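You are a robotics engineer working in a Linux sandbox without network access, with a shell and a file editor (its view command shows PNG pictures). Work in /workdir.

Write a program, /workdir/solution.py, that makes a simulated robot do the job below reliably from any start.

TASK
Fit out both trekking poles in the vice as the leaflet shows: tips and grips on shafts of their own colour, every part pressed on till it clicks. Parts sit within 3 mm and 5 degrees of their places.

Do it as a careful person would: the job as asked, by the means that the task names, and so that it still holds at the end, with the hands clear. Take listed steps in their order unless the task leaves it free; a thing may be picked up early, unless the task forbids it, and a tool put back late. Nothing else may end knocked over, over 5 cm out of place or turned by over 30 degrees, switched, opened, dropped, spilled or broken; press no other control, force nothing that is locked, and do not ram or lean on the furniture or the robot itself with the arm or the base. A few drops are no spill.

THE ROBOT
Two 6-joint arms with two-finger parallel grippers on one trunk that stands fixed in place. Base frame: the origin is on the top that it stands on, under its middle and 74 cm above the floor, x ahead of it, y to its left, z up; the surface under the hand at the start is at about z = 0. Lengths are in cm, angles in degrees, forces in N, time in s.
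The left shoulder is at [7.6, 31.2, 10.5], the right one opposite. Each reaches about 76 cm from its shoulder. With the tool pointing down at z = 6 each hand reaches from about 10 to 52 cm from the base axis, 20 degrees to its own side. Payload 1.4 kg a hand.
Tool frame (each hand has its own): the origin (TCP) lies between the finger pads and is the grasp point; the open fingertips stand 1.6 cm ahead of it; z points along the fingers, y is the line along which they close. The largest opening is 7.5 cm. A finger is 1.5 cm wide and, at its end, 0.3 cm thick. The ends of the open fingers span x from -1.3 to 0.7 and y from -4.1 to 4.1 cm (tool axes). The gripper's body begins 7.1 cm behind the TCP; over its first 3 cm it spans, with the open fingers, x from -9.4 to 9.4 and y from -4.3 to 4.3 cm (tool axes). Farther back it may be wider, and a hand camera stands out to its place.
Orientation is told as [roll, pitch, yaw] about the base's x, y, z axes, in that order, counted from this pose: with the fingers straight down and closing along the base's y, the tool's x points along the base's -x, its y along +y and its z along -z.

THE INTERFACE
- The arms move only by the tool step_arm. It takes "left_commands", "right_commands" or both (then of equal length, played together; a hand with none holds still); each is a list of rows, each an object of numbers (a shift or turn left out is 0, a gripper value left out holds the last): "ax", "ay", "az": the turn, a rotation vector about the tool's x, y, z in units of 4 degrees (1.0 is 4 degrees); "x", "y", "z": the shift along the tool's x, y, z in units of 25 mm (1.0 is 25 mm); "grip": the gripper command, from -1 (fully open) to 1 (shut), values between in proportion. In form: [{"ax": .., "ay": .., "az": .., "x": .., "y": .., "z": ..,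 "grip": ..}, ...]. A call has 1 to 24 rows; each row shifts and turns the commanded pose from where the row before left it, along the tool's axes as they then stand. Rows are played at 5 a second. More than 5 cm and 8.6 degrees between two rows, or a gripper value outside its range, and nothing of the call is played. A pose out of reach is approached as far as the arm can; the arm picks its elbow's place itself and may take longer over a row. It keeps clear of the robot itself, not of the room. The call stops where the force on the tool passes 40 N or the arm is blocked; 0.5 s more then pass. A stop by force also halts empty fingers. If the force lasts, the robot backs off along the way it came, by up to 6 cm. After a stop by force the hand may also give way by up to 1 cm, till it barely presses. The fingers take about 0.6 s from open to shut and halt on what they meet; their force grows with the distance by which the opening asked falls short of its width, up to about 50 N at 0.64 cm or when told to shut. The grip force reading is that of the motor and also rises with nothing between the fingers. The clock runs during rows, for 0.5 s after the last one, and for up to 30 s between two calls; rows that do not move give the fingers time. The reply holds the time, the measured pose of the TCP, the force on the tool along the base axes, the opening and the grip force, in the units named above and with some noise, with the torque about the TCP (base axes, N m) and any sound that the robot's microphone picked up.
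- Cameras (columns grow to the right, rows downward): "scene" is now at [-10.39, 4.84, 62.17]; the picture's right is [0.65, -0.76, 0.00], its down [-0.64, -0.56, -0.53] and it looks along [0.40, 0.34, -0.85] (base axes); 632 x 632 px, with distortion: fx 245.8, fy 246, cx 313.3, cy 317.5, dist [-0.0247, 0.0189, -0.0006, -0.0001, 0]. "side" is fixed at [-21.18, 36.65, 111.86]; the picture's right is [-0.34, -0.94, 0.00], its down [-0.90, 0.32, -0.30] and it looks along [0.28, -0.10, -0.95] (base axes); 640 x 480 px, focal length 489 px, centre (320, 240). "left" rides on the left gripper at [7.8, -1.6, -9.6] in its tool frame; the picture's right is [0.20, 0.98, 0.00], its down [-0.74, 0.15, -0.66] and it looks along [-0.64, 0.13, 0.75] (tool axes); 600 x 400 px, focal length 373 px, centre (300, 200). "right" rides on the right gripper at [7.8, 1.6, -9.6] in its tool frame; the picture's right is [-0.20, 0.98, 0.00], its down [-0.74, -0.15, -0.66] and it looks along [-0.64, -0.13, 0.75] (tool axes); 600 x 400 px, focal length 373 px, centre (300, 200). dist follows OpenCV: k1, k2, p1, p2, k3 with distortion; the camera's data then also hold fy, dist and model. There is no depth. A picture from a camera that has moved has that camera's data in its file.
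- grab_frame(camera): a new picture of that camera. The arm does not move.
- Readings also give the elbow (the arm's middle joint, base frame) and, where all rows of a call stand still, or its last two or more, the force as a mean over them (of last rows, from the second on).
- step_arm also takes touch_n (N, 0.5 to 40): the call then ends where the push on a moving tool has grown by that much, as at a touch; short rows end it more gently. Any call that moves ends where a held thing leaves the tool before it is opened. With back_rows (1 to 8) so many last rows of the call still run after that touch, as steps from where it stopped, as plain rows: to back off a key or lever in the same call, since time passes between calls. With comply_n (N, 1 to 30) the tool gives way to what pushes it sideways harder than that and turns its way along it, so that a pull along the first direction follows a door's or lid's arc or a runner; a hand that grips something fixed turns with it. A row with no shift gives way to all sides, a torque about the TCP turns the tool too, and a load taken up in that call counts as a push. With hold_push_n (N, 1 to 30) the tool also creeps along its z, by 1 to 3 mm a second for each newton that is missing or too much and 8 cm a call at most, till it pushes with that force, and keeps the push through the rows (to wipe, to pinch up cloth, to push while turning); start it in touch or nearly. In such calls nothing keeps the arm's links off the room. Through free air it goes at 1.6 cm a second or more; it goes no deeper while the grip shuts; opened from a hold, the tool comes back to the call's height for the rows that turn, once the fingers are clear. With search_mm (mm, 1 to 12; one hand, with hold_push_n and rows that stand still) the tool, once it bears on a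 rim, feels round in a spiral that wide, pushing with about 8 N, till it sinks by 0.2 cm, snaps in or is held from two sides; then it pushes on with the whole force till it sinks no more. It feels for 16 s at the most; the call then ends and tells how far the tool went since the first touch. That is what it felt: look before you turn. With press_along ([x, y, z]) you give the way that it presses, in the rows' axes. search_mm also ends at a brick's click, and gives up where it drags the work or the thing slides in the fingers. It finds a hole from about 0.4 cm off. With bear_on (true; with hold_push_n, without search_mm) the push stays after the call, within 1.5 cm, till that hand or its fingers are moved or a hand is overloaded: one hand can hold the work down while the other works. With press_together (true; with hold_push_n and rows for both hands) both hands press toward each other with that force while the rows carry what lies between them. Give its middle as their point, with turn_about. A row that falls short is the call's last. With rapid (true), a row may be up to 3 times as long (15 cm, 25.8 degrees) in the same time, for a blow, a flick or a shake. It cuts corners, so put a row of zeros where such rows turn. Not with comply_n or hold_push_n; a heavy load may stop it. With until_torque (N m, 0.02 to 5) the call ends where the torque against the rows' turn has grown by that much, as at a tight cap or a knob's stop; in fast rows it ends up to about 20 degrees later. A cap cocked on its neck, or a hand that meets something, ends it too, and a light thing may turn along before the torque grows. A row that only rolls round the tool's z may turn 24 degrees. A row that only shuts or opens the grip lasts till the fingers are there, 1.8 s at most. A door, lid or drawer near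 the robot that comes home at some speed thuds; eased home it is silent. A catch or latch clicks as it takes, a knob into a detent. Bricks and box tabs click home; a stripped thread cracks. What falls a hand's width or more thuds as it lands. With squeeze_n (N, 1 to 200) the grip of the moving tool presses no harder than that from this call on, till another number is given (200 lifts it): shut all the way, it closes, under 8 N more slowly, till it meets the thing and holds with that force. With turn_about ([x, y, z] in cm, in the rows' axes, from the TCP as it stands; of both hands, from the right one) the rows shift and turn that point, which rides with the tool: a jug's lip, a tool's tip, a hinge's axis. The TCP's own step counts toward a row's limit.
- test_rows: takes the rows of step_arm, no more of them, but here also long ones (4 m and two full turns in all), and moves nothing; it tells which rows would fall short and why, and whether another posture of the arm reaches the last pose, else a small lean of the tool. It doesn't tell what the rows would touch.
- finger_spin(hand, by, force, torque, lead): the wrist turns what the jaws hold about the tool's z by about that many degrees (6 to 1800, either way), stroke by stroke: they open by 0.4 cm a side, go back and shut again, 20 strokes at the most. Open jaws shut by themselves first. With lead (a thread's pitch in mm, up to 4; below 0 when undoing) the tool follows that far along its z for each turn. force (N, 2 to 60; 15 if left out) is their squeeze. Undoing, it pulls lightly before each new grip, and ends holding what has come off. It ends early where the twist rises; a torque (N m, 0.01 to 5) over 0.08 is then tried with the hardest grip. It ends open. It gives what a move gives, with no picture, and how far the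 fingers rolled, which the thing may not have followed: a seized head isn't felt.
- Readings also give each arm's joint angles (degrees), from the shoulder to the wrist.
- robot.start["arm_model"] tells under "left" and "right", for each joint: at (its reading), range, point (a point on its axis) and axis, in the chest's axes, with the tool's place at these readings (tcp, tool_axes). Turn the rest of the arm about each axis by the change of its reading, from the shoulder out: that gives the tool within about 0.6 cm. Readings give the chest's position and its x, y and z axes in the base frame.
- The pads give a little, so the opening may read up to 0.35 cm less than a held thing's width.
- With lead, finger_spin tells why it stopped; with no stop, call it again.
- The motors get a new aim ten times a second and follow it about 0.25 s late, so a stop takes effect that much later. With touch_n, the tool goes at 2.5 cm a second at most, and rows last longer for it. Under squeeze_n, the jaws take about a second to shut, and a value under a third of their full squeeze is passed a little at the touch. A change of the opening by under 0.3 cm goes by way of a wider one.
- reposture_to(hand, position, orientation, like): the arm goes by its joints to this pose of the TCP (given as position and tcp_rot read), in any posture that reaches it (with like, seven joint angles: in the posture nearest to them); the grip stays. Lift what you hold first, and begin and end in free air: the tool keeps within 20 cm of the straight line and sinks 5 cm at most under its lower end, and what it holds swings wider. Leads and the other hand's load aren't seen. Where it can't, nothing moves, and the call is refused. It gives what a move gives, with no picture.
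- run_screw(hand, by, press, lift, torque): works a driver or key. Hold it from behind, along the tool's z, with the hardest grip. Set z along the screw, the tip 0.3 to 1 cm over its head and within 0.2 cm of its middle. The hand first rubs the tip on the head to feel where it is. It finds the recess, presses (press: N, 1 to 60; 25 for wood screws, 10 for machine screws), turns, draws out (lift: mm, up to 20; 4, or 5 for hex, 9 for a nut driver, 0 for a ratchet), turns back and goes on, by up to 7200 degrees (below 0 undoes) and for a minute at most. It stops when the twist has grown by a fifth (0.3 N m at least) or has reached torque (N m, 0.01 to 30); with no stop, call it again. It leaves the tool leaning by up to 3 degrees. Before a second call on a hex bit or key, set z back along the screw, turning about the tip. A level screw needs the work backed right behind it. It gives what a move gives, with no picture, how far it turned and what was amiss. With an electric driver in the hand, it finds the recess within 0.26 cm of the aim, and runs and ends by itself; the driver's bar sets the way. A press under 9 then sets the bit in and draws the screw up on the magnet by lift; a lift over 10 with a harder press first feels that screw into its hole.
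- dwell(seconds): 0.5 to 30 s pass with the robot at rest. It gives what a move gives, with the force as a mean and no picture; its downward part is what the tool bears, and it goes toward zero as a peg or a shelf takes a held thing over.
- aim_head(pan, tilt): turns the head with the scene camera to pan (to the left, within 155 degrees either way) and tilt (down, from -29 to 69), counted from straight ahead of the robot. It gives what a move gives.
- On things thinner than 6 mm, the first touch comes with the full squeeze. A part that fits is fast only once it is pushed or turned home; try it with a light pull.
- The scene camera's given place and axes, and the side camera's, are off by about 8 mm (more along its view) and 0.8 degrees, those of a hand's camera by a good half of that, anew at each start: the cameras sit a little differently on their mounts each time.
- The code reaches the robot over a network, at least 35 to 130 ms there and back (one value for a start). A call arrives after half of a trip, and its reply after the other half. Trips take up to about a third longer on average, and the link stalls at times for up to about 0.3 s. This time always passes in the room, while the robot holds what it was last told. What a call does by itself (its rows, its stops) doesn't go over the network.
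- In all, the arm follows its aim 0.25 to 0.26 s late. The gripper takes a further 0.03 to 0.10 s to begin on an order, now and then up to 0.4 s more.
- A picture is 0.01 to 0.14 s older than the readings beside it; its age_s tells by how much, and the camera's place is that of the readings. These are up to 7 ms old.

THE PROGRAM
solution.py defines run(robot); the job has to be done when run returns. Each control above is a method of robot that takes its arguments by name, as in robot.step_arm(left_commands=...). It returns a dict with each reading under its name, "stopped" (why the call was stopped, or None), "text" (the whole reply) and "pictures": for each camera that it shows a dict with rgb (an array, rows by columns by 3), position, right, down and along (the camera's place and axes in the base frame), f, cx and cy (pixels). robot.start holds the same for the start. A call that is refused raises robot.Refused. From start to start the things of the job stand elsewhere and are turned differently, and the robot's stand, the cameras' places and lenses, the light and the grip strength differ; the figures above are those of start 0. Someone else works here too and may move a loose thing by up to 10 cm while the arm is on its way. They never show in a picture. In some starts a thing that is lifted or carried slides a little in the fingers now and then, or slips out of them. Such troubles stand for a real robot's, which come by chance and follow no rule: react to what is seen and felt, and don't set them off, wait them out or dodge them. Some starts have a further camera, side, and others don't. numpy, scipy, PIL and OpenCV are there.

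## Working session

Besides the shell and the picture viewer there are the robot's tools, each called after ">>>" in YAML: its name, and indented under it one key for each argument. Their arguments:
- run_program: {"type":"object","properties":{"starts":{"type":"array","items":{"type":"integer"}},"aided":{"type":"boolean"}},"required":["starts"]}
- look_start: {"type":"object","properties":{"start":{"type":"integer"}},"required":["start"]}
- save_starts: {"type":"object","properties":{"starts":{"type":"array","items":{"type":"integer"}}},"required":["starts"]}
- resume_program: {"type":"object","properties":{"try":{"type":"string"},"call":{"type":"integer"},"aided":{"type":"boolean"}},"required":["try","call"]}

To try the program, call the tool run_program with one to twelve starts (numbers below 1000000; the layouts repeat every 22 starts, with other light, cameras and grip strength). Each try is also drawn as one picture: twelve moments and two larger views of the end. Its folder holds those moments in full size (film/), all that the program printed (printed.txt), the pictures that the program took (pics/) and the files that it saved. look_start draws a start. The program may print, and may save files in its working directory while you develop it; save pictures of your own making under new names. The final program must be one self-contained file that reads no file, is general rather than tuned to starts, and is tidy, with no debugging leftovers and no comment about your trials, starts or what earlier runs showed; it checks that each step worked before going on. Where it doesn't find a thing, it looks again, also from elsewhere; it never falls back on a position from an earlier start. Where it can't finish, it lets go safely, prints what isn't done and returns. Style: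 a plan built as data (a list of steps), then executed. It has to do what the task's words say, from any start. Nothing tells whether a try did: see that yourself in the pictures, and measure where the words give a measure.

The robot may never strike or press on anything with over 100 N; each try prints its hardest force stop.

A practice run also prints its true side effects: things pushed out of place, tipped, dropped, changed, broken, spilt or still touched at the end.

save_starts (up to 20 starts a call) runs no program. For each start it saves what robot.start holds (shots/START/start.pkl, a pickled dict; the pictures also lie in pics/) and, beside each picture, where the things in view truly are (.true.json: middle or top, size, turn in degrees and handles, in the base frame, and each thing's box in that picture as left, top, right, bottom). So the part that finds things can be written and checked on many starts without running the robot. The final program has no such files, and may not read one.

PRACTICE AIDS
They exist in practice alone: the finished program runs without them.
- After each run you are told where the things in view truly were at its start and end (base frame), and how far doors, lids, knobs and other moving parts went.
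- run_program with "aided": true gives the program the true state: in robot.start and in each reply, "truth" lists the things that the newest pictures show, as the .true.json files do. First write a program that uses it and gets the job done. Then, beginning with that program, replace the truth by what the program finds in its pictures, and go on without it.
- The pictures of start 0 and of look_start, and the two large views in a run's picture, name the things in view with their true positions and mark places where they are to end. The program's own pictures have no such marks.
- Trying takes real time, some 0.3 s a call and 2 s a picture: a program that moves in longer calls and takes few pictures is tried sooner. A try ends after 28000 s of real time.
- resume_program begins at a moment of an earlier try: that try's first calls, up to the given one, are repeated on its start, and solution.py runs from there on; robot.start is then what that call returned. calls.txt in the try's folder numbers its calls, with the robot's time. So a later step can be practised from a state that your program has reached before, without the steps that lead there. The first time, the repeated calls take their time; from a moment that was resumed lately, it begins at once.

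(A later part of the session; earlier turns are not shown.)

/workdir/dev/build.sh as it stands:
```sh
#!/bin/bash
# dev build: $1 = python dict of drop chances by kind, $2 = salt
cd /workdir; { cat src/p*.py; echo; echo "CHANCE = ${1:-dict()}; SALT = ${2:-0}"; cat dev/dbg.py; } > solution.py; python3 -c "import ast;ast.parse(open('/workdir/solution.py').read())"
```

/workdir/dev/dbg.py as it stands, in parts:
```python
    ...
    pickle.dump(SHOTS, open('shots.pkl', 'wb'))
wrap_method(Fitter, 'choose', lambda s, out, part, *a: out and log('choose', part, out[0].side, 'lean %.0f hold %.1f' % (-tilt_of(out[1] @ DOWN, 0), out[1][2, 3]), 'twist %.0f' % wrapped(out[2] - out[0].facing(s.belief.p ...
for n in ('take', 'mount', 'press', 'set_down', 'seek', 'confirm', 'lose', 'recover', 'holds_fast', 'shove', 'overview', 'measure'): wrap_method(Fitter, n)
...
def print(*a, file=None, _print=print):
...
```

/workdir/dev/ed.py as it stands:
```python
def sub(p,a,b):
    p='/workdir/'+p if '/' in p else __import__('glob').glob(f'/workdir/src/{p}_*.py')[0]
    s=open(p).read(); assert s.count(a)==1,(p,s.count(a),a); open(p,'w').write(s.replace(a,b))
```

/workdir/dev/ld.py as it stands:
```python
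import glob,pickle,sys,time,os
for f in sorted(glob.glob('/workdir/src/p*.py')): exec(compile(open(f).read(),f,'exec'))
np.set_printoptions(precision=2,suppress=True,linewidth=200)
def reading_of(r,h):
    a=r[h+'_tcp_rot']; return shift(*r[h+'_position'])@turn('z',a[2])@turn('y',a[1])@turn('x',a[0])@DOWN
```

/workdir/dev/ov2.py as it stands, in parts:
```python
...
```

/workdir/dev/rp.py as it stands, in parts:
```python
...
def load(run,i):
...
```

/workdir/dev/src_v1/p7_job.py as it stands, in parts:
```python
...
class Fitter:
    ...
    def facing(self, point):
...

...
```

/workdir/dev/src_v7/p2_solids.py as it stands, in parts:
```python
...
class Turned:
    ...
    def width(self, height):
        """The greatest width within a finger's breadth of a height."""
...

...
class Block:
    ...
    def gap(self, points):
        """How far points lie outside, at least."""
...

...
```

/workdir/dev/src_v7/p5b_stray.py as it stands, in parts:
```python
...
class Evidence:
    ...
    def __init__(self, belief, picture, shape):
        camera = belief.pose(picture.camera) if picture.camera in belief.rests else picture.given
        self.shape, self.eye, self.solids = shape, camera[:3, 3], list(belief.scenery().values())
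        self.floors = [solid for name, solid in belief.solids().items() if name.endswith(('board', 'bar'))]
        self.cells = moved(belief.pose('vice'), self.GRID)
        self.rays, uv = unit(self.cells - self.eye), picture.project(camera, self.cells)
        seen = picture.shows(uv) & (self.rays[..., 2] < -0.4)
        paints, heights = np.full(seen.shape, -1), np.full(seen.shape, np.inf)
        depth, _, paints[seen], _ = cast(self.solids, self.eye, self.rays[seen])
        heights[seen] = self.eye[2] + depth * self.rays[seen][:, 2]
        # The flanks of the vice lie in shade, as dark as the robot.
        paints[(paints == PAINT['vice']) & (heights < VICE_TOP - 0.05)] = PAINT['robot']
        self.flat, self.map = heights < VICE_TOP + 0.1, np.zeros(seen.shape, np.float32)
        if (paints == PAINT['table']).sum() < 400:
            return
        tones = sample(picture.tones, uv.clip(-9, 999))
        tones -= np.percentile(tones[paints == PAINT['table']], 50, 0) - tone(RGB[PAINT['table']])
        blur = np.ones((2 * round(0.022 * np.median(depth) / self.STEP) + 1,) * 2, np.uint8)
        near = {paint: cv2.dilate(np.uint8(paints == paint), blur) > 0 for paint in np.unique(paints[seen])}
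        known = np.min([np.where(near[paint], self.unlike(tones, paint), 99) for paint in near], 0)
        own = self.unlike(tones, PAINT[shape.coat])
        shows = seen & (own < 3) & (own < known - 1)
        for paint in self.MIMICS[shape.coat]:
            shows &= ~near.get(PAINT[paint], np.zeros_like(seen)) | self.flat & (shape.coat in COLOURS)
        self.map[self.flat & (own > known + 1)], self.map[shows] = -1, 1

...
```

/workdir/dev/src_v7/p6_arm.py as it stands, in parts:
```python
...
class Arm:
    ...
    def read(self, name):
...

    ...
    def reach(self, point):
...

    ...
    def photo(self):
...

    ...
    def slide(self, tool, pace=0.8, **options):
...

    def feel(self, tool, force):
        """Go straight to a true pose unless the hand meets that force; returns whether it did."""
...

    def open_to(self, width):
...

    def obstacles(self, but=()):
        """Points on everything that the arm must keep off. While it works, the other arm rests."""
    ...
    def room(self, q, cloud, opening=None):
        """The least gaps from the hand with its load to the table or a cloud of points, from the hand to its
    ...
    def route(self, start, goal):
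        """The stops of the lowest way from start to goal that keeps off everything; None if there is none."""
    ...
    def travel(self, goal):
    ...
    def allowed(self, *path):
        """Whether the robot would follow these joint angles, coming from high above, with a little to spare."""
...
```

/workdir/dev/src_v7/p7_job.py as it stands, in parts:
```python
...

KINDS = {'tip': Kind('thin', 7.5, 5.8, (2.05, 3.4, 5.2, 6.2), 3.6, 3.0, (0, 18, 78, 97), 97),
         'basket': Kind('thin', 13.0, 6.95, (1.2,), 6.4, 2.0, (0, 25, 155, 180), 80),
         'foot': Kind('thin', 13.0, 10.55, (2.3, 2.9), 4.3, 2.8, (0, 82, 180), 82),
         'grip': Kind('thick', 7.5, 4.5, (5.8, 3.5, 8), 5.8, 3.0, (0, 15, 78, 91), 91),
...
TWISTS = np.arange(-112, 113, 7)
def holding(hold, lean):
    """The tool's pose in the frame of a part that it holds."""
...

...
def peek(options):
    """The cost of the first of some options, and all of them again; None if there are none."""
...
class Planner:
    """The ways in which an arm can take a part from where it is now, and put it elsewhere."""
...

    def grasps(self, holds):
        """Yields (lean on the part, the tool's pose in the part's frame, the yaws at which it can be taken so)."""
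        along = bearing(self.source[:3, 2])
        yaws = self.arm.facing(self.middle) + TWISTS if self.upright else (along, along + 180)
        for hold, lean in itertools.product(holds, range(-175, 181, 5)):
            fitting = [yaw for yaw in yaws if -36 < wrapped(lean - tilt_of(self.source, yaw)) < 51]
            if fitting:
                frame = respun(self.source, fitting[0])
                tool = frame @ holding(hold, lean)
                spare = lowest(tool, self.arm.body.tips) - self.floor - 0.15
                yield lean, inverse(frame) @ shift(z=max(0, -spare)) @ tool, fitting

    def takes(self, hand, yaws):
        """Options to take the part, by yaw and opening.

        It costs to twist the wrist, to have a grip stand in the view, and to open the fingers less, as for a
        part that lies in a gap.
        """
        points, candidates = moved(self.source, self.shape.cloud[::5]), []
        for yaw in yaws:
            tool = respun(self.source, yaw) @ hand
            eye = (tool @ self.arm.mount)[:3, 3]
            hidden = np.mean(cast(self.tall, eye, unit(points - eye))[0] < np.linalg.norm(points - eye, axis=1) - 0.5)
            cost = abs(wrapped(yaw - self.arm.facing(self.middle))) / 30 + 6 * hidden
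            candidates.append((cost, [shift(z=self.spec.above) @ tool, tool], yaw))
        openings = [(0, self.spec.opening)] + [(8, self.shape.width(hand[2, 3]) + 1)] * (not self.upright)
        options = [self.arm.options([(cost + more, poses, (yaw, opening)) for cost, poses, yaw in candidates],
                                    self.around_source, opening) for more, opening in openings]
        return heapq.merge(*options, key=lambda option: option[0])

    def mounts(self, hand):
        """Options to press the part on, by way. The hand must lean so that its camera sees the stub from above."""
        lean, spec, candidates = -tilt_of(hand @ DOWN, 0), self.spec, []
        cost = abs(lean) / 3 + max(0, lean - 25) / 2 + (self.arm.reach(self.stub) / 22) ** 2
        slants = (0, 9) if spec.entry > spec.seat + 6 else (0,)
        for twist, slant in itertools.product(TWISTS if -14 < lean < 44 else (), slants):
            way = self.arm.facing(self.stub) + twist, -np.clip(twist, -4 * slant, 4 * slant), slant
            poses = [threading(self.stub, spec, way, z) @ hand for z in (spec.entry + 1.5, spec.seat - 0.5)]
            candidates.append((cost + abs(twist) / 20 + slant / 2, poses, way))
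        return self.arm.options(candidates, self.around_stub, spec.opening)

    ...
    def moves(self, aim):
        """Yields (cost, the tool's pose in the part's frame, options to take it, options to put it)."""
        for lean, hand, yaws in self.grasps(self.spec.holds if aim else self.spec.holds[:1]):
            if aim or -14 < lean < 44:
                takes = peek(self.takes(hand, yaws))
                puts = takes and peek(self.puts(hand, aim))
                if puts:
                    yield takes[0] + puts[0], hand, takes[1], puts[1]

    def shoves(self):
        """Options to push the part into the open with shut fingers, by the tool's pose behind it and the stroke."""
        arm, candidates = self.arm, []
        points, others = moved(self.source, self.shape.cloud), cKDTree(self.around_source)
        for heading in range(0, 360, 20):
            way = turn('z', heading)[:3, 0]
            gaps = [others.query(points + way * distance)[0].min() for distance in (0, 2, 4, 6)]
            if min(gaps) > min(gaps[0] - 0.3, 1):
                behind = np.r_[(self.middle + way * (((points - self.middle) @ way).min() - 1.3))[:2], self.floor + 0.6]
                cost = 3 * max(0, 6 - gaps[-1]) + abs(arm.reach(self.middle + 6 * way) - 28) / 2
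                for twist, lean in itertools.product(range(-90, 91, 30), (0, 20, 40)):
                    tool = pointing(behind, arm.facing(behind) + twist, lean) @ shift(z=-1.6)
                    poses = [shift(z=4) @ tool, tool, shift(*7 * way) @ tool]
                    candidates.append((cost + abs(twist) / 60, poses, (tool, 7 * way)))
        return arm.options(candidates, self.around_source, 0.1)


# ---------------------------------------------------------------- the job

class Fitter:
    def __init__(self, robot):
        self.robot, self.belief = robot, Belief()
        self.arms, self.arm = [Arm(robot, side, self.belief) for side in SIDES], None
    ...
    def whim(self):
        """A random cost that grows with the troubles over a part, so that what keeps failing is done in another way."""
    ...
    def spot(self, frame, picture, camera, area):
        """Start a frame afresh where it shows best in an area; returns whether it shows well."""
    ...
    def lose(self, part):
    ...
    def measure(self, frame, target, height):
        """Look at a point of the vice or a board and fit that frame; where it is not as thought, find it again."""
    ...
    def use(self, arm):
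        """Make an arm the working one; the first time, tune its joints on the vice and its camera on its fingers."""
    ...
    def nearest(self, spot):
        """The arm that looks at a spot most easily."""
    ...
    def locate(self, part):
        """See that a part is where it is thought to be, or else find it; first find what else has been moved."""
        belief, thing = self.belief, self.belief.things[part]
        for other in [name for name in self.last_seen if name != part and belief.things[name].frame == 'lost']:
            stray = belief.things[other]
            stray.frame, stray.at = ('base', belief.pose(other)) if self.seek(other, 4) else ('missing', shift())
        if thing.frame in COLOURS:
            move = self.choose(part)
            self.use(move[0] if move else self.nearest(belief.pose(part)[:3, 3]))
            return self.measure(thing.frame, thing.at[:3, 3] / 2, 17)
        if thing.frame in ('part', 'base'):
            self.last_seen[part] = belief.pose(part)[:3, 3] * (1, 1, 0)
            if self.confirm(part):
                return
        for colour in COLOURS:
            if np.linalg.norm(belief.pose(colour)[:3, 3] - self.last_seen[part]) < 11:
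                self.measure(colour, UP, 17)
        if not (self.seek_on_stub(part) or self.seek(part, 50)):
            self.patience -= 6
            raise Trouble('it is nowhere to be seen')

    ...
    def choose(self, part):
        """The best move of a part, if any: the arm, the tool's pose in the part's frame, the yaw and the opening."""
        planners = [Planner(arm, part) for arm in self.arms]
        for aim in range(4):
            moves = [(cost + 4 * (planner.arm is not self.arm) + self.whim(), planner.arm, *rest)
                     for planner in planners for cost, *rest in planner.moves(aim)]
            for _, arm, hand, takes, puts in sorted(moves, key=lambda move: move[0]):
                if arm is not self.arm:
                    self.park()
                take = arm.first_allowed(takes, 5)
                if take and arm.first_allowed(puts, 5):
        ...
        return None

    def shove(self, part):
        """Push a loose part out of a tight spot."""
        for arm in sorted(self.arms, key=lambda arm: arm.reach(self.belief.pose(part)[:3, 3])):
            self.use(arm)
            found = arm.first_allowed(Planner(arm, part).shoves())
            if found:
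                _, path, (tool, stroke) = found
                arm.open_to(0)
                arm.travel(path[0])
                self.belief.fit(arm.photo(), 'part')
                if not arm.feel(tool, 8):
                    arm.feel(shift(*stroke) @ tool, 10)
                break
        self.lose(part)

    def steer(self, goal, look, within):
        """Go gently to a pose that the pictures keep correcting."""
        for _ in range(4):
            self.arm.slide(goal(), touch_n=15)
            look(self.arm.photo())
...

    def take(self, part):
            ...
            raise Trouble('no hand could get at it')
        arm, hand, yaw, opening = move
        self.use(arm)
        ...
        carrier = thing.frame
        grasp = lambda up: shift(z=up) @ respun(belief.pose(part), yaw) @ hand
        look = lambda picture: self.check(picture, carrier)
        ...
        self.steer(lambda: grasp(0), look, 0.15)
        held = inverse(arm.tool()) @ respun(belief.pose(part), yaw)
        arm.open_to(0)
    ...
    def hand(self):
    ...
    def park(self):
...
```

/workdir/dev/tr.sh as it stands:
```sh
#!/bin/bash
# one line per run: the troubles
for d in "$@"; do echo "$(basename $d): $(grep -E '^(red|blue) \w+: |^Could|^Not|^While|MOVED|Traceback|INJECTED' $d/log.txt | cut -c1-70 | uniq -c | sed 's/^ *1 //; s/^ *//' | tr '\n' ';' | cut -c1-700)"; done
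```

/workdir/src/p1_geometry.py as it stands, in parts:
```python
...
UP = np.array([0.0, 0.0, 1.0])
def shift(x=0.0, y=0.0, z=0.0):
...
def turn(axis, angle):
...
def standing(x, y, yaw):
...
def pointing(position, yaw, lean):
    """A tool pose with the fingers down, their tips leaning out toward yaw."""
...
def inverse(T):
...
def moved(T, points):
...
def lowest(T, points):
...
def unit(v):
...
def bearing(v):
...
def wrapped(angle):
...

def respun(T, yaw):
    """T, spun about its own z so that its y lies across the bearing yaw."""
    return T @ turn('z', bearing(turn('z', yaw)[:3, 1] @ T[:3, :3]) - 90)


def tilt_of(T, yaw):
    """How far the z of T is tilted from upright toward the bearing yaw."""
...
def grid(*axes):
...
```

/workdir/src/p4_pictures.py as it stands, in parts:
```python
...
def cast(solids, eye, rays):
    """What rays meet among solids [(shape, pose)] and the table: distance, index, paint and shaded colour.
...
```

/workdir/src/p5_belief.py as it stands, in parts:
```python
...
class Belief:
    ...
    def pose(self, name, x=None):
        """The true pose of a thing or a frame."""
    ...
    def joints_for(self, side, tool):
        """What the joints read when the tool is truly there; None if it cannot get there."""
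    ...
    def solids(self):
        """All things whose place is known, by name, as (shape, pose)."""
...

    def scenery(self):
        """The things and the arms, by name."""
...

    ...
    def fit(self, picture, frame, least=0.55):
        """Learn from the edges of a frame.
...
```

```bash
cd /workdir; export OMP_NUM_THREADS=1; python3 - <<'EOF'
exec(open('dev/ed.py').read())
sub('p1','''def respun(T, yaw):
    """T, spun about its own z so that its y lies across the bearing yaw."""
    return T @ turn('z', bearing(turn('z', yaw)[:3, 1] @ T[:3, :3]) - 90)''','''def respun(T, yaw, roll):
    """T, spun about its own z so that its y lies across the bearing yaw, and then by roll."""
    return T @ turn('z', bearing(turn('z', yaw)[:3, 1] @ T[:3, :3]) - 90 + roll)''')
s=open('src/p7_job.py').read()
a=s.index('    def grasps(self, holds):'); b=s.index('    def mounts(self, hand):')
s=s[:a]+'''    def grasps(self, holds):
        """Yields (lean on the part, the tool's pose in the part's frame, the spins at which it can be taken so).

        A spin is (yaw, roll): the hand may roll a little about a part that lies, to keep off what stands beside it.
        """
        axis = self.source[:3, 2]
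        yaws = self.arm.facing(self.middle) + TWISTS if self.upright else bearing(axis) + np.array([0, 180])
        rolls = [0] if self.upright else np.array([0, -17, 17]) / max(0.3, np.hypot(*axis[:2]))
        tips = np.concatenate([self.arm.body.tips + (0, way * self.spec.opening / 2, 0) for way in (1, -1)])
        for hold, lean, roll in itertools.product(holds, range(-175, 181, 5), rolls):
            spins = [(yaw, roll) for yaw in yaws if -36 < wrapped(lean - tilt_of(self.source, yaw)) < 51]
            if spins:
                frame = respun(self.source, *spins[0])
                tool = frame @ holding(hold, lean)
                spare = lowest(tool, tips) - self.floor - 0.15
                yield lean, inverse(frame) @ tool @ shift(z=max(0, -spare) / tool[2, 2]), spins

    def takes(self, hand, spins):
        """Options to take the part, by spin and opening.

        It costs to twist or roll the wrist, to have a grip stand in the view, and to open the fingers less, as for a
        part that lies in a gap.
        """
        points, candidates = moved(self.source, self.shape.cloud[::5]), []
        for yaw, roll in spins:
            tool = respun(self.source, yaw, roll) @ hand
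            eye = (tool @ self.arm.mount)[:3, 3]
            hidden = np.mean(cast(self.tall, eye, unit(points - eye))[0] < np.linalg.norm(points - eye, axis=1) - 0.5)
            cost = abs(wrapped(yaw - self.arm.facing(self.middle))) / 30 + 10 * bool(roll) + 6 * hidden
            candidates.append((cost, [shift(z=self.spec.above) @ tool, tool], (yaw, roll)))
        openings = [(0, self.spec.opening)] + [(8, self.shape.width(hand[2, 3]) + 1)] * (not self.upright)
        options = [self.arm.options([(cost + more, poses, (spin, opening)) for cost, poses, spin in candidates],
                                    self.around_source, opening) for more, opening in openings]
        return heapq.merge(*options, key=lambda option: option[0])

'''+s[b:]
open('src/p7_job.py','w').write(s)
sub('p7',"""        for lean, hand, yaws in self.grasps(""","""        for lean, hand, spins in self.grasps(""")
sub('p7',"peek(self.takes(hand, yaws))","peek(self.takes(hand, spins))")
sub('p7',"the tool's pose in the part's frame, the yaw and the opening.","the tool's pose in the part's frame, the spin and the opening.")
sub('p7',"arm, hand, yaw, opening = move","arm, hand, spin, opening = move")
sub('p7',"shift(z=up) @ respun(belief.pose(part), yaw) @ hand","shift(z=up) @ respun(belief.pose(part), *spin) @ hand")
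sub('p7',"held = inverse(arm.tool()) @ respun(belief.pose(part), yaw)","held = inverse(arm.tool()) @ respun(belief.pose(part), *spin)")
sub('p7',"""                self.measure(colour, UP, 17)""","""                self.use(self.nearest(belief.pose(colour)[:3, 3]))
                self.measure(colour, UP, 17)""")
sub('dev/dbg.py',"'twist %.0f' % wrapped(out[2] - out[0].facing(s.belief.pose(part)[:3, 3]))","'twist %.0f roll %.0f' % (wrapped(out[2][0] - out[0].facing(s.belief.pose(part)[:3, 3])), out[2][1])")
EOF
grep -n "respun" src/*.py dev/*.py | cut -c1-120 | grep -v "^src" | head
```

```text
dev/t_pl.py:10:            tool=respun(P.source,yaw)@hand; q=arm.joints_for(tool)
dev/t_tight.py:18:            tool=respun(P.source,yaw)@hand; q=arm.joints_for(tool)
```

```bash
cd /workdir; export OMP_NUM_THREADS=1; python3 - <<'EOF'
exec(open('dev/ed.py').read())
sub('p7',"yield lean, inverse(frame) @ tool @ shift(z=max(0, -spare) / tool[2, 2]), spins","yield lean, inverse(frame) @ shift(z=max(0, -spare)) @ tool, spins")
s=open('src/p7_job.py').read()
a=s.index('    def shoves(self):'); b=s.index('# ---------------------------------------------------------------- the job')
s=s[:a]+'''    def shoves(self):
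        """Options to push the part into the open with shut fingers, by the tool's pose behind it and the stroke."""
        arm, floors, candidates = self.arm, self.arm.belief.floors(), []
        points, others = moved(self.source, self.shape.cloud), cKDTree(self.around_source)
        for heading in range(0, 360, 20):
            way = turn('z', heading)[:3, 0]
            gaps = [others.query(points + way * distance)[0].min() for distance in (0, 2, 4, 6)]
            behind = self.middle + way * (((points - self.middle) @ way).min() - 1.3)
            track = moved(standing(*behind[:2], heading), grid(range(-1, 8), (-1, 0, 1), (20,)))
            ground = max(self.floor, *(20 - cast(floors, point, -UP[None])[0][0] for point in track))
            if min(gaps) > min(gaps[0] - 0.3, 1) and ground + 0.8 < points[:, 2].max():
                cost = 3 * max(0, 6 - gaps[-1]) + abs(arm.reach(self.middle + 6 * way) - 28) / 2 + 5 * ground
                for twist, lean in itertools.product(range(-90, 91, 30), (0, 20, 40)):
                    tool = pointing(behind, arm.facing(behind) + twist, lean)
                    tool = shift(*behind - moved(tool, arm.body.tips.mean(0))) @ tool
                    tool = shift(z=ground + 0.5 - lowest(tool, arm.body.tips)) @ tool
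                    poses = [shift(z=4) @ tool, tool, shift(*7 * way) @ tool]
                    candidates.append((cost + abs(twist) / 60, poses, (tool, 7 * way)))
        return arm.options(candidates, self.around_source, 0.1)


'''+s[b:]
a=s.index('    def shove(self, part):'); b=s.index('    def steer(self')
s=s[:a]+'''    def shove(self, part):
        """Push a loose part out of a tight spot."""
        options = [(cost + self.whim(), arm, path, choice) for arm in self.arms
                   for cost, path, choice in itertools.islice(Planner(arm, part).shoves(), 12)]
        for _, arm, path, (tool, stroke) in sorted(options, key=lambda option: option[0]):
            if arm is not self.arm:
                self.park()
            if arm.allowed(*path) and arm.route(arm.q, path[0]):
                self.use(arm)
                arm.open_to(0)
                arm.travel(path[0])
                self.belief.fit(arm.photo(), 'part')
                if arm.feel(tool, 8):
                    arm.slide(shift(z=0.5) @ arm.tool())
                arm.feel(shift(*stroke) @ arm.tool(), 10)
                break
        self.lose(part)

'''+s[b:]
open('src/p7_job.py','w').write(s)
sub('p5','''    def scenery(self):''','''    def floors(self):
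        """What a loose part may lie on, beside the table."""
        return [solid for name, solid in self.solids().items() if name.endswith(('board', 'bar'))]

    def scenery(self):''')
sub('p5b',"""        self.floors = [solid for name, solid in belief.solids().items() if name.endswith(('board', 'bar'))]
        self.cells = moved(belief.pose('vice'), self.GRID)""","""        self.floors, self.cells = belief.floors(), moved(belief.pose('vice'), self.GRID)""")
EOF
cat > dev/t_e.py <<'EOF'
exec(open('/workdir/dev/rp.py').read())
for run,i in (('026_start55',42),('026_start59',66),('026_start59',182)):
    B,pic,s=load(run,i+1); part=[n for n,t in B.things.items() if t.frame=='part']
    if not part: print(run,'no part'); continue
    part=part[0]; print(run,i,part,B.pose(part)[:3,3],B.pose(part)[:3,2])
    for arm in B.arms.values():
        cloud=arm.obstacles(); poses=[standing(*arm.linkage.base[:2],yaw*arm.linkage.sign)@pointing((19,0,22),0,15) for yaw in (55,40,25,10,0)]
        arm.resting=max(map(arm.linkage.joints,poses),key=lambda q:min(4,*arm.room(q,cloud)[::2]))
    for arm in B.arms.values():
        t=time.time(); P=Planner(arm,part)
        for aim in range(4):
            m=sorted(P.moves(aim),key=lambda m:m[0])
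            if m:
                print(' ',arm.side,'aim',aim,len(m),[(round(x[0]),round(x[1][2,3],1),np.round(next(x[2])[2][0])) for x in m[:3]]); break
        sh=list(itertools.islice(P.shoves(),3)); print(' ',arm.side,'shoves',[(round(c),round(bearing(ch[1])),round(ch[0][2,3],1)) for c,_,ch in sh],'%.0fs'%(time.time()-t))
EOF
python3 dev/t_e.py
```

```text
026_start55 42 blue tip [10.95 18.16  1.27] [ 0.22  0.97 -0.11]
  left shoves [] 18s
  right shoves [] 7s
026_start59 66 blue tip [  6.64 -48.03   2.32] [-0.16 -0.98 -0.11]
  left shoves [] 4s
  right shoves [(44, 100, np.float64(3.2)), (51, 100, np.float64(3.2)), (52, 100, np.float64(3.2))] 15s
026_start59 182 blue foot [  2.08 -51.21   1.91] [-0.29  0.95  0.15]
  left shoves [] 2s
  right shoves [(26, -80, np.float64(3.1)), (28, -80, np.float64(3.2)), (29, -80, np.float64(3.2))] 7s
```

```bash
cd /workdir; export OMP_NUM_THREADS=1; python3 dev/ov2.py "[('026_start55',42),('026_start59',66),('026_start59',182)]" 3 450 x; cat > dev/t_e2.py <<'EOF'
exec(open('/workdir/dev/rp.py').read())
import collections
for run,i in (('026_start55',42),('026_start59',66),('026_start59',182)):
    B,pic,s=load(run,i+1); part=[n for n,t in B.things.items() if t.frame=='part'][0]
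    for arm in B.arms.values():
        cloud=arm.obstacles(); poses=[standing(*arm.linkage.base[:2],yaw*arm.linkage.sign)@pointing((19,0,22),0,15) for yaw in (55,40,25,10,0)]
        arm.resting=max(map(arm.linkage.joints,poses),key=lambda q:min(4,*arm.room(q,cloud)[::2]))
    for arm in B.arms.values():
        P=Planner(arm,part); C=collections.Counter(); best=[]
        for lean,hand,spins in P.grasps(P.spec.holds):
            for sp in spins:
                tool=respun(P.source,*sp)@hand; qs=[arm.joints_for(T) for T in (shift(z=3)@tool,tool)]
                if min(map(arm.linkage.leeway,qs))<=2: C['joints']+=1; continue
                r=np.min([arm.room(q,P.around_source,P.shape.width(hand[2,3])+1)[:3] for q in qs],0); C['ok' if (r/(2,2.2,2.2)).min()>.12 else f'room{r.argmin()}']+=1
                best.append((round(r.min(),2),lean,round(hand[2,3],1),np.round(sp)))
        print(run,i,arm.side,'reach %.0f'%arm.reach(P.middle),dict(C),sorted(best,key=lambda b:-b[0])[:2])
EOF
python3 dev/t_e2.py
```

```text
026_start55 42 left reach 10 {'room0': 161, 'room1': 121, 'joints': 126} [(np.float64(0.07), -130, np.float64(3.0), array([257., -17.])), (np.float64(0.0), -125, np.float64(1.7), array([257., -17.]))]
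026_start55 42 right reach 51 {'joints': 322, 'room0': 86} [(np.float64(0.15), 135, np.float64(1.2), array([ 77., -17.])), (np.float64(0.15), 140, np.float64(1.1), array([ 77., -17.]))]
026_start59 66 left reach 81 {'joints': 408} []
026_start59 66 right reach 21 {'joints': 212, 'room0': 196} [(np.float64(0.16), 105, np.float64(1.5), array([-99.,  17.])), (np.float64(0.05), 75, np.float64(6.1), array([-99., -17.]))]
026_start59 182 left reach 80 {'joints': 204} []
026_start59 182 right reach 20 {'room0': 106, 'joints': 98} [(np.float64(0.18), -115, np.float64(2.2), array([287.,  17.])), (np.float64(0.15), -110, np.float64(2.3), array([287.,  17.]))]
```

View /workdir/dev/m0.png

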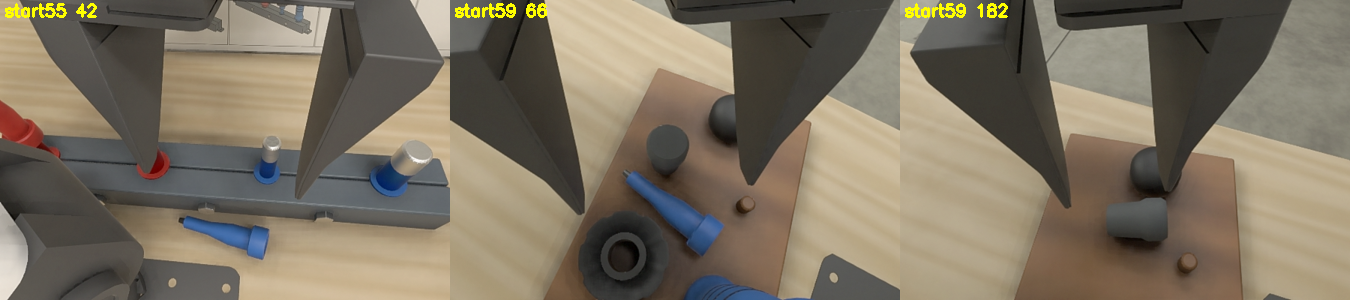

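```bash
cd /workdir; export OMP_NUM_THREADS=1; python3 - <<'EOF'
exec(open('dev/ed.py').read())
sub('p7',"""        openings = [(0, self.spec.opening)] + [(8, self.shape.width(hand[2, 3]) + 1)] * (not self.upright)
        options = [self.arm.options([(cost + more, poses, (spin, opening)) for cost, poses, spin in candidates],
                                    self.around_source, opening) for more, opening in openings]""","""        width = self.shape.width(hand[2, 3])
        fits = [(0, self.spec.opening, 2)] + [(8, width + 1, 2), (40, width + 0.7, 0.7)] * (not self.upright)
        options = [self.arm.options([(cost + more, poses, (spin, opening)) for cost, poses, spin in candidates],
                                    self.around_source, opening, room) for more, opening, room in fits]""")
sub('p7',"(2.05, 3.4, 5.2, 6.2)","(2.05, 0.6, 3.4, 5.2, 6.2)")
sub('p7',"(2.3, 2.9), 4.3","(2.3, 1.1, 2.9), 4.3")
EOF
python3 dev/t_e.py
```

```text
026_start55 42 blue tip [10.95 18.16  1.27] [ 0.22  0.97 -0.11]
  left aim 2 3 [(71, np.float64(0.3), array([257.,   0.])), (71, np.float64(0.2), array([257.,   0.])), (71, np.float64(0.4), array([257.,   0.]))]
  left shoves [] 23s
  right aim 2 17 [(50, np.float64(-0.2), array([ 77., -17.])), (52, np.float64(-0.2), array([ 77., -17.])), (57, np.float64(-0.1), array([ 77., -17.]))]
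  right shoves [] 17s
026_start59 66 blue tip [  6.64 -48.03   2.32] [-0.16 -0.98 -0.11]
  left shoves [] 6s
  right aim 2 9 [(47, np.float64(0.3), array([-99.,  17.])), (74, np.float64(0.4), array([-99.,   0.])), (75, np.float64(0.3), array([-99.,   0.]))]
  right shoves [(44, 100, np.float64(3.2)), (51, 100, np.float64(3.2)), (52, 100, np.float64(3.2))] 19s
026_start59 182 blue foot [  2.08 -51.21   1.91] [-0.29  0.95  0.15]
  left shoves [] 3s
  right aim 1 5 [(77, np.float64(2.0), array([287.,   0.])), (84, np.float64(2.0), array([287.,   0.])), (91, np.float64(3.9), array([287., -17.]))]
  right shoves [(26, -80, np.float64(3.1)), (28, -80, np.float64(3.2)), (29, -80, np.float64(3.2))] 9s
```

```bash
cd /workdir; cat src/p*.py > /tmp/f.py; python3 dev/lint.py /tmp/f.py | grep -v shadows; awk 'length>120' /tmp/f.py; dev/build.sh "dict(tip=.4,basket=.25,foot=.3,grip=.35,cap=.3,shove=.1,board=.05,when=[0,1,1,1,2,2,2,3])" 11
```

```text
(no output)
```

>>> run_program:
  starts: [55,59,61,56,63,65]
  aided: true

```text
start 55: the program ran to its end; ended at 1118 s after 589 calls; force stops 0; side effects: none; picture: runs/027_start55/film.png
truly, at the start (base frame, cm): red pole tip middle [6.8, 50.8, 4.6], turned -61.0 degrees; mud basket middle [8.6, 58.7, 1.8], turned -61.0 degrees; rubber foot middle [2.9, 55.5, 2.8], turned -61.0 degrees; red pole grip middle [12.4, 54.0, 7.0], turned -61.0 degrees; grip cap middle [0.5, 50.1, 2.0], turned -61.0 degrees; blue pole tip middle [16.4, -5.3, 4.6], turned -93.0 degrees; mud basket middle [21.5, -11.6, 1.8], turned -93.0 degrees; rubber foot middle [15.0, -11.3, 2.8], turned -93.0 degrees; blue pole grip middle [22.8, -5.7, 7.0], turned -93.0 degrees; grip cap middle [10.4, -7.5, 2.0], turned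 -93.0 degrees; leaflet middle [43.6, 13.2, 13.3], turned -89.0 degrees; right peg board middle [17.2, -8.4, 1.3], turned -93.0 degrees; left peg board middle [6.1, 53.9, 1.3], turned -61.0 degrees
truly, at the end (base frame, cm): red pole tip middle [16.0, 36.5, 9.4], turned -179.0 degrees; mud basket middle [16.0, 36.5, 7.8], turned -148.0 degrees; rubber foot middle [16.0, 36.5, 12.4], turned -126.0 degrees; red pole grip middle [16.0, 27.5, 10.5], turned -122.0 degrees; grip cap middle [16.0, 27.5, 16.5], turned 152.0 degrees; blue pole tip middle [16.1, 18.4, 9.5], turned -156.0 degrees; mud basket middle [16.0, 18.5, 7.9], turned -85.0 degrees; rubber foot middle [16.1, 18.3, 12.5], turned -66.0 degrees; blue pole grip middle [16.0, 9.5, 10.5], turned -94.0 degrees; grip cap middle [16.0, 9.5, 16.5], turned -74.0 degrees; left peg board middle [6.1, 53.9, 1.3], turned -61.0 degrees; right peg board middle [17.2, -8.4, 1.3], turned -93.0 degrees; leaflet middle [43.6, 13.2, 13.3], turned -89.0 degrees

start 59: the program ran to its end; ended at 858 s after 508 calls; force stops 0; side effects: none; picture: runs/027_start59/film.png
truly, at the start (base frame, cm): red pole tip middle [21.7, 13.8, 4.6], turned -98.0 degrees; mud basket middle [28.0, 19.0, 1.8], turned -98.0 degrees; rubber foot middle [21.5, 19.9, 2.8], turned -98.0 degrees; red pole grip middle [28.1, 13.0, 7.0], turned -98.0 degrees; grip cap middle [16.3, 17.1, 2.0], turned -98.0 degrees; blue pole tip middle [3.1, -46.5, 4.6], turned -81.0 degrees; mud basket middle [9.4, -51.5, 1.8], turned -81.0 degrees; rubber foot middle [3.0, -52.5, 2.8], turned -81.0 degrees; blue pole grip middle [9.5, -45.5, 7.0], turned -81.0 degrees; grip cap middle [-2.3, -49.8, 2.0], turned -81.0 degrees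; leaflet middle [39.0, -28.0, 13.3], turned -81.0 degrees; left peg board middle [23.1, 16.7, 1.3], turned -98.0 degrees; right peg board middle [4.5, -49.3, 1.3], turned -81.0 degrees
truly, at the end (base frame, cm): red pole tip middle [16.0, -3.5, 9.4], turned -39.0 degrees; mud basket middle [16.0, -3.5, 7.8], turned 132.0 degrees; rubber foot middle [16.0, -3.5, 12.4], turned -94.0 degrees; red pole grip middle [16.0, -12.5, 10.5], turned -114.0 degrees; grip cap middle [16.0, -12.5, 16.5], turned -116.0 degrees; blue pole tip middle [16.0, -21.5, 9.4], turned 160.0 degrees; mud basket middle [16.0, -21.5, 7.8], turned 2.0 degrees; rubber foot middle [16.1, -21.5, 12.4], turned 27.0 degrees; blue pole grip middle [16.0, -30.5, 10.5], turned -45.0 degrees; grip cap middle [16.0, -30.5, 16.5], turned 38.0 degrees; leaflet middle [39.6, -27.9, 13.3], turned -81.0 degrees; left peg board middle [23.1, 16.7, 1.3], turned -98.0 degrees; right peg board middle [4.5, -49.3, 1.3], turned -81.0 degrees

start 61: the program ran to its end; ended at 1002 s after 545 calls; force stops 1, the hardest at 45 N; side effects: none; picture: runs/027_start61/film.png
truly, at the start (base frame, cm): red pole tip middle [14.3, 10.8, 4.6], turned -100.0 degrees; mud basket middle [20.8, 15.8, 1.8], turned -100.0 degrees; rubber foot middle [14.4, 16.9, 2.8], turned -100.0 degrees; red pole grip middle [20.7, 9.7, 7.0], turned -100.0 degrees; grip cap middle [9.1, 14.3, 2.0], turned -100.0 degrees; blue pole tip middle [9.7, -47.4, 4.6], turned -94.0 degrees; mud basket middle [14.8, -53.8, 1.8], turned -94.0 degrees; rubber foot middle [8.3, -53.4, 2.8], turned -94.0 degrees; blue pole grip middle [16.2, -47.9, 7.0], turned -94.0 degrees; grip cap middle [3.7, -49.5, 2.0],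 turned -94.0 degrees; leaflet middle [39.5, -21.1, 13.3], turned -83.0 degrees; right peg board middle [10.5, -50.5, 1.3], turned -94.0 degrees; left peg board middle [15.8, 13.6, 1.3], turned -100.0 degrees
truly, at the end (base frame, cm): red pole tip middle [16.0, -3.4, 9.5], turned -24.0 degrees; mud basket middle [16.0, -3.5, 7.9], turned -103.0 degrees; rubber foot middle [16.1, -3.4, 12.5], turned -97.0 degrees; red pole grip middle [16.0, -12.5, 10.5], turned -137.0 degrees; grip cap middle [9.1, 14.3, 2.0], turned -100.0 degrees; blue pole tip middle [16.0, -21.5, 9.4], turned 80.0 degrees; mud basket middle [16.0, -21.5, 7.8], turned -102.0 degrees; rubber foot middle [16.0, -21.5, 12.4], turned 23.0 degrees; blue pole grip middle [16.6, -30.5, 12.4], turned -55.0 degrees; grip cap middle [3.7, -49.5, 2.0], turned -94.0 degrees; leaflet middle [39.5, -21.1, 13.3], turned -83.0 degrees; left peg board middle [15.9, 13.6, 1.3], turned -100.0 degrees; right peg board middle [10.5, -50.5, 1.3], turned -94.0 degrees

start 56: the program ran to its end; ended at 1029 s after 552 calls; force stops 0; side effects: none; picture: runs/027_start56/film.png
truly, at the start (base frame, cm): red pole tip middle [8.7, 52.9, 4.6], turned -71.0 degrees; mud basket middle [12.0, 60.4, 1.8], turned -71.0 degrees; rubber foot middle [5.8, 58.3, 2.8], turned -71.0 degrees; red pole grip middle [14.8, 55.0, 7.0], turned -71.0 degrees; grip cap middle [2.4, 53.4, 2.0], turned -71.0 degrees; blue pole tip middle [15.3, -8.0, 4.6], turned -89.0 degrees; mud basket middle [20.8, -14.0, 1.8], turned -89.0 degrees; rubber foot middle [14.3, -14.0, 2.8], turned -89.0 degrees; blue pole grip middle [21.8, -7.9, 7.0], turned -89.0 degrees; grip cap middle [9.5, -10.6, 2.0], turned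 -89.0 degrees; leaflet middle [40.8, 21.5, 13.3], turned -105.0 degrees; right peg board middle [16.3, -11.0, 1.3], turned -89.0 degrees; left peg board middle [8.6, 56.1, 1.3], turned -71.0 degrees
truly, at the end (base frame, cm): red pole tip middle [16.0, 36.5, 9.4], turned -166.0 degrees; mud basket middle [16.0, 36.5, 7.8], turned -84.0 degrees; rubber foot middle [16.0, 36.6, 12.4], turned -132.0 degrees; red pole grip middle [16.0, 27.5, 10.5], turned -132.0 degrees; grip cap middle [16.0, 27.5, 16.5], turned 172.0 degrees; blue pole tip middle [16.0, 18.5, 9.4], turned -7.0 degrees; mud basket middle [16.0, 18.5, 7.8], turned -91.0 degrees; rubber foot middle [16.0, 18.4, 12.4], turned -91.0 degrees; blue pole grip middle [16.0, 9.5, 10.5], turned -40.0 degrees; grip cap middle [16.0, 9.5, 16.5], turned -48.0 degrees; left peg board middle [8.6, 56.1, 1.3], turned -71.0 degrees; leaflet middle [40.8, 21.5, 13.3], turned -105.0 degrees; right peg board middle [16.1, -11.2, 1.3], turned -89.0 degrees

start 63: the program ran to its end; ended at 943 s after 613 calls; force stops 0; side effects: none; picture: runs/027_start63/film.png
truly, at the start (base frame, cm): red pole tip middle [4.8, 48.6, 4.6], turned -76.0 degrees; mud basket middle [8.7, 55.7, 1.8], turned -76.0 degrees; rubber foot middle [2.4, 54.1, 2.8], turned -76.0 degrees; red pole grip middle [11.1, 50.1, 7.0], turned -76.0 degrees; grip cap middle [-1.4, 49.6, 2.0], turned -76.0 degrees; blue pole tip middle [21.6, -5.5, 4.6], turned -93.0 degrees; mud basket middle [26.8, -11.7, 1.8], turned -93.0 degrees; rubber foot middle [20.3, -11.4, 2.8], turned -93.0 degrees; blue pole grip middle [28.1, -5.7, 7.0], turned -93.0 degrees; grip cap middle [15.7, -7.7, 2.0], turned -93.0 degrees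; leaflet middle [44.5, 31.9, 13.3], turned -107.0 degrees; right peg board middle [22.5, -8.5, 1.3], turned -93.0 degrees; left peg board middle [5.1, 51.7, 1.3], turned -76.0 degrees
truly, at the end (base frame, cm): red pole tip middle [16.0, 36.5, 9.4], turned -177.0 degrees; mud basket middle [16.0, 36.5, 7.8], turned -89.0 degrees; rubber foot middle [15.9, 36.5, 12.4], turned -128.0 degrees; red pole grip middle [16.0, 27.5, 10.5], turned -154.0 degrees; grip cap middle [16.0, 27.5, 16.5], turned 151.0 degrees; blue pole tip middle [16.0, 18.5, 9.4], turned -45.0 degrees; mud basket middle [16.0, 18.5, 7.8], turned -76.0 degrees; rubber foot middle [16.0, 18.5, 12.4], turned -69.0 degrees; blue pole grip middle [16.0, 9.5, 10.5], turned -96.0 degrees; grip cap middle [16.0, 9.5, 16.5], turned -80.0 degrees; left peg board middle [5.1, 51.7, 1.3], turned -77.0 degrees; leaflet middle [44.5, 31.9, 13.3], turned -107.0 degrees; right peg board middle [22.5, -8.5, 1.3], turned -93.0 degrees

start 65: the program ran to its end; ended at 2800 s after 2284 calls; force stops 0; side effects: none; picture: runs/027_start65/film.png
truly, at the start (base frame, cm): red pole tip middle [26.3, 8.4, 4.6], turned -76.0 degrees; mud basket middle [30.3, 15.5, 1.8], turned -76.0 degrees; rubber foot middle [23.9, 14.0, 2.8], turned -76.0 degrees; red pole grip middle [32.6, 9.9, 7.0], turned -76.0 degrees; grip cap middle [20.1, 9.4, 2.0], turned -76.0 degrees; blue pole tip middle [5.6, -45.0, 4.6], turned -84.0 degrees; mud basket middle [11.7, -50.4, 1.8], turned -84.0 degrees; rubber foot middle [5.2, -51.0, 2.8], turned -84.0 degrees; blue pole grip middle [12.1, -44.3, 7.0], turned -84.0 degrees; grip cap middle [0.1, -48.0, 2.0], turned -84.0 degrees; leaflet middle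 [38.7, -24.4, 13.3], turned -81.0 degrees; left peg board middle [26.6, 11.5, 1.3], turned -76.0 degrees; right peg board middle [6.9, -47.9, 1.3], turned -84.0 degrees
truly, at the end (base frame, cm): red pole tip middle [15.9, -3.6, 9.4], turned -20.0 degrees; mud basket middle [16.0, -3.5, 7.8], turned 143.0 degrees; rubber foot middle [15.8, -3.6, 12.4], turned -75.0 degrees; red pole grip middle [6.1, -17.6, 1.7], turned -81.0 degrees; grip cap middle [20.1, 9.4, 2.0], turned -76.0 degrees; blue pole tip middle [16.0, -21.7, 9.5], turned 45.0 degrees; mud basket middle [16.0, -21.6, 7.9], turned -35.0 degrees; rubber foot middle [16.1, -21.8, 12.5], turned -10.0 degrees; blue pole grip middle [12.1, -44.3, 7.0], turned -84.0 degrees; grip cap middle [0.1, -48.0, 2.0], turned -84.0 degrees; leaflet middle [38.7, -24.4, 13.3], turned -81.0 degrees; right peg board middle [6.9, -47.9, 1.3], turned -84.0 degrees; left peg board middle [26.6, 11.5, 1.3], turned -76.0 degrees
```

```bash
cd /workdir; dev/tr.sh runs/027* | cut -c1-900; dev/sum.sh runs/027_start61 150 | tail -60
```

```text
027_start55: INJECTED DROP at row 2;blue tip: it has slipped out of the fingers;blue tip: it is not where it should be;INJECTED DROP at row 3;red basket: it has slipped out of the fingers;INJECTED DROP at row 1;red foot: it has slipped out of the fingers;
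027_start56: INJECTED board shift blue [-2.42 -3.77];blue basket: it is not where it should be;INJECTED DROP at row 2;blue foot: it has slipped out of the fingers;blue foot: the arm was stopped: stopped in row 2 (right hand): the arm;INJECTED DROP at row 0;blue grip: it has slipped out of the fingers;
027_start59: INJECTED DROP at row 1;red tip: it has slipped out of the fingers;INJECTED DROP at row 3;blue grip: it has slipped out of the fingers;MOVED leaflet [ 39. -28. -81.] [ 39.4 -27.9 -81. ] call 381;
027_start61: INJECTED DROP at row 4;blue basket: it has slipped out of the fingers;3 blue basket: it did not click;INJECTED DROP at row 1;red grip: it has slipped out of the fingers;INJECTED DROP at row 0;blue grip: it has slipped out of the fingers;19 blue grip: there is no place to look from;Could not fit the blue grip: there is no place to look from.;Not done: fit the blue grip, fit the red cap, fit the blue cap, take t;
027_start63: INJECTED DROP at row 2;blue tip: it has slipped out of the fingers;INJECTED DROP at row 3;red basket: it has slipped out of the fingers;INJECTED DROP at row 0;red foot: it has slipped out of the fingers;INJECTED DROP at row 0;blue grip: it has slipped out of the fingers;
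027_start65: INJECTED DROP at row 0;red grip: it has slipped out of the fingers;red grip: no hand could get at it;2 red grip: it is nowhere to be seen;red grip: no hand could get at it;red grip: it is nowhere to be seen;Could not fit the red grip: it is nowhere to be seen.;Not done: fit the red grip, fit the blue grip, fit the red cap, fit th;
 DROPS {'blue basket': 1, 'red grip': 1, 'blue grip': 3, 'red cap': 1}
45 INJECTED DROP at row 4
45 blue basket: it has slipped out of the fingers
46 next [15.1 -54.02 0. ] 0
48 patches [([15.91, -52.17, 1. ])]
50 B blue basket [16.68 -51.98 1.73] tilt 0.3 T ([16.5, -52.4, 1.8], 180)
50 choose blue basket right lean -0 hold 2.1 twist -42 roll 0
54 B blue basket [16.69 -52.04 4.46] tilt 2.9 T ([16.5, -52.4, 4.7], 180)
58 holds_fast blue basket
58 blue basket: it did not click
62 holds_fast blue basket
62 blue basket: it did not click
67 holds_fast blue basket
67 blue basket: it did not click
69 B blue basket [33.23 -55.7 0.55] tilt 0.0 T ([33.0, -56.1, 0.9], 180)
70 B blue basket [33.28 -55.74 0.65] tilt 178.6 T ([33.0, -56.1, 0.9], 180)
70 choose blue basket right lean -135 hold -0.2 twist -91 roll 0
74 B blue basket [33.14 -55.88 3.81] tilt 179.7 T ([32.8, -56.3, 3.7], 180)
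76 B blue basket [30.31 -55.67 3.84] tilt 79.8 T ([27.9, -57.4, 0.8], 0)
78 next [29.74 -56.21 0. ] 0
80 patches [([28.04, -56.67, 0. ])]
81 B blue basket [28.2 -57.04 0.89] tilt 1.1 T ([27.9, -57.4, 0.8], 0)
81 choose blue basket right lean 15 hold 2.0 twist -7 roll 0
86 B blue basket [28.27 -56.98 3.87] tilt 0.5 T ([28.0, -57.3, 3.8], 1)
89 B blue basket [16.25 -21.26 7.77] tilt 0.5 T ([16.0, -21.5, 7.8], 0)
90 choose red foot right lean 10 hold 3.1 twist -14 roll 0
99 B red foot [14.79 17.26 5.86] tilt 0.5 T ([14.5, 16.8, 5.9], 0)
103 straighten red foot
105 B red foot [16.34 -3.14 12.41] tilt 0.7 T ([16.1, -3.4, 12.5], 1)
106 choose blue foot right lean 15 hold 3.1 twist 7 roll 0
111 B blue foot [8.61 -53.23 5.61] tilt 0.5 T ([8.3, -53.4, 5.6], 0)
113 straighten blue foot
115 B blue foot [16.4 -21.18 12.3 ] tilt 0.7 T ([16.0, -21.5, 12.4], 0)
116 choose red grip right lean 5 hold 6.7 twist -0 roll 0
121 B red grip [20.97 10.03 9.72] tilt 0.4 T ([20.7, 9.7, 9.7], 0)
121 INJECTED DROP at row 1
121 red grip: it has slipped out of the fingers
122 next [21.27 10.64 0. ] 0
124 patches [([27.84, 2.88, 0. ])]
124 next [27.84 2.88 0. ] 1
126 patches [([26.07, 4.89, 0. ])]
127 B red grip [21.16 9.99 6.74] tilt 0.4 T ([20.8, 9.8, 7.0], 0)
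127 choose red grip right lean 5 hold 6.7 twist 28 roll 0
131 B red grip [21.17 10.31 10.05] tilt 0.1 T ([20.8, 10.0, 10.1], 0)
133 B red grip [16.43 -12.41 10.36] tilt 0.2 T ([16.0, -12.5, 10.5], 0)
134 choose blue grip right lean 10 hold 6.6 twist 0 roll 0
139 B blue grip [16.52 -47.67 9.82] tilt 0.3 T ([16.2, -47.9, 9.8], 0)
140 INJECTED DROP at row 0
140 blue grip: it has slipped out of the fingers
141 blue grip: there is no place to look from
141 Could not fit the blue grip: there is no place to look from.
141 Not done: fit the blue grip, fit the red cap, fit the blue cap, take the hands clear
141 real time 1406.087302684784
```

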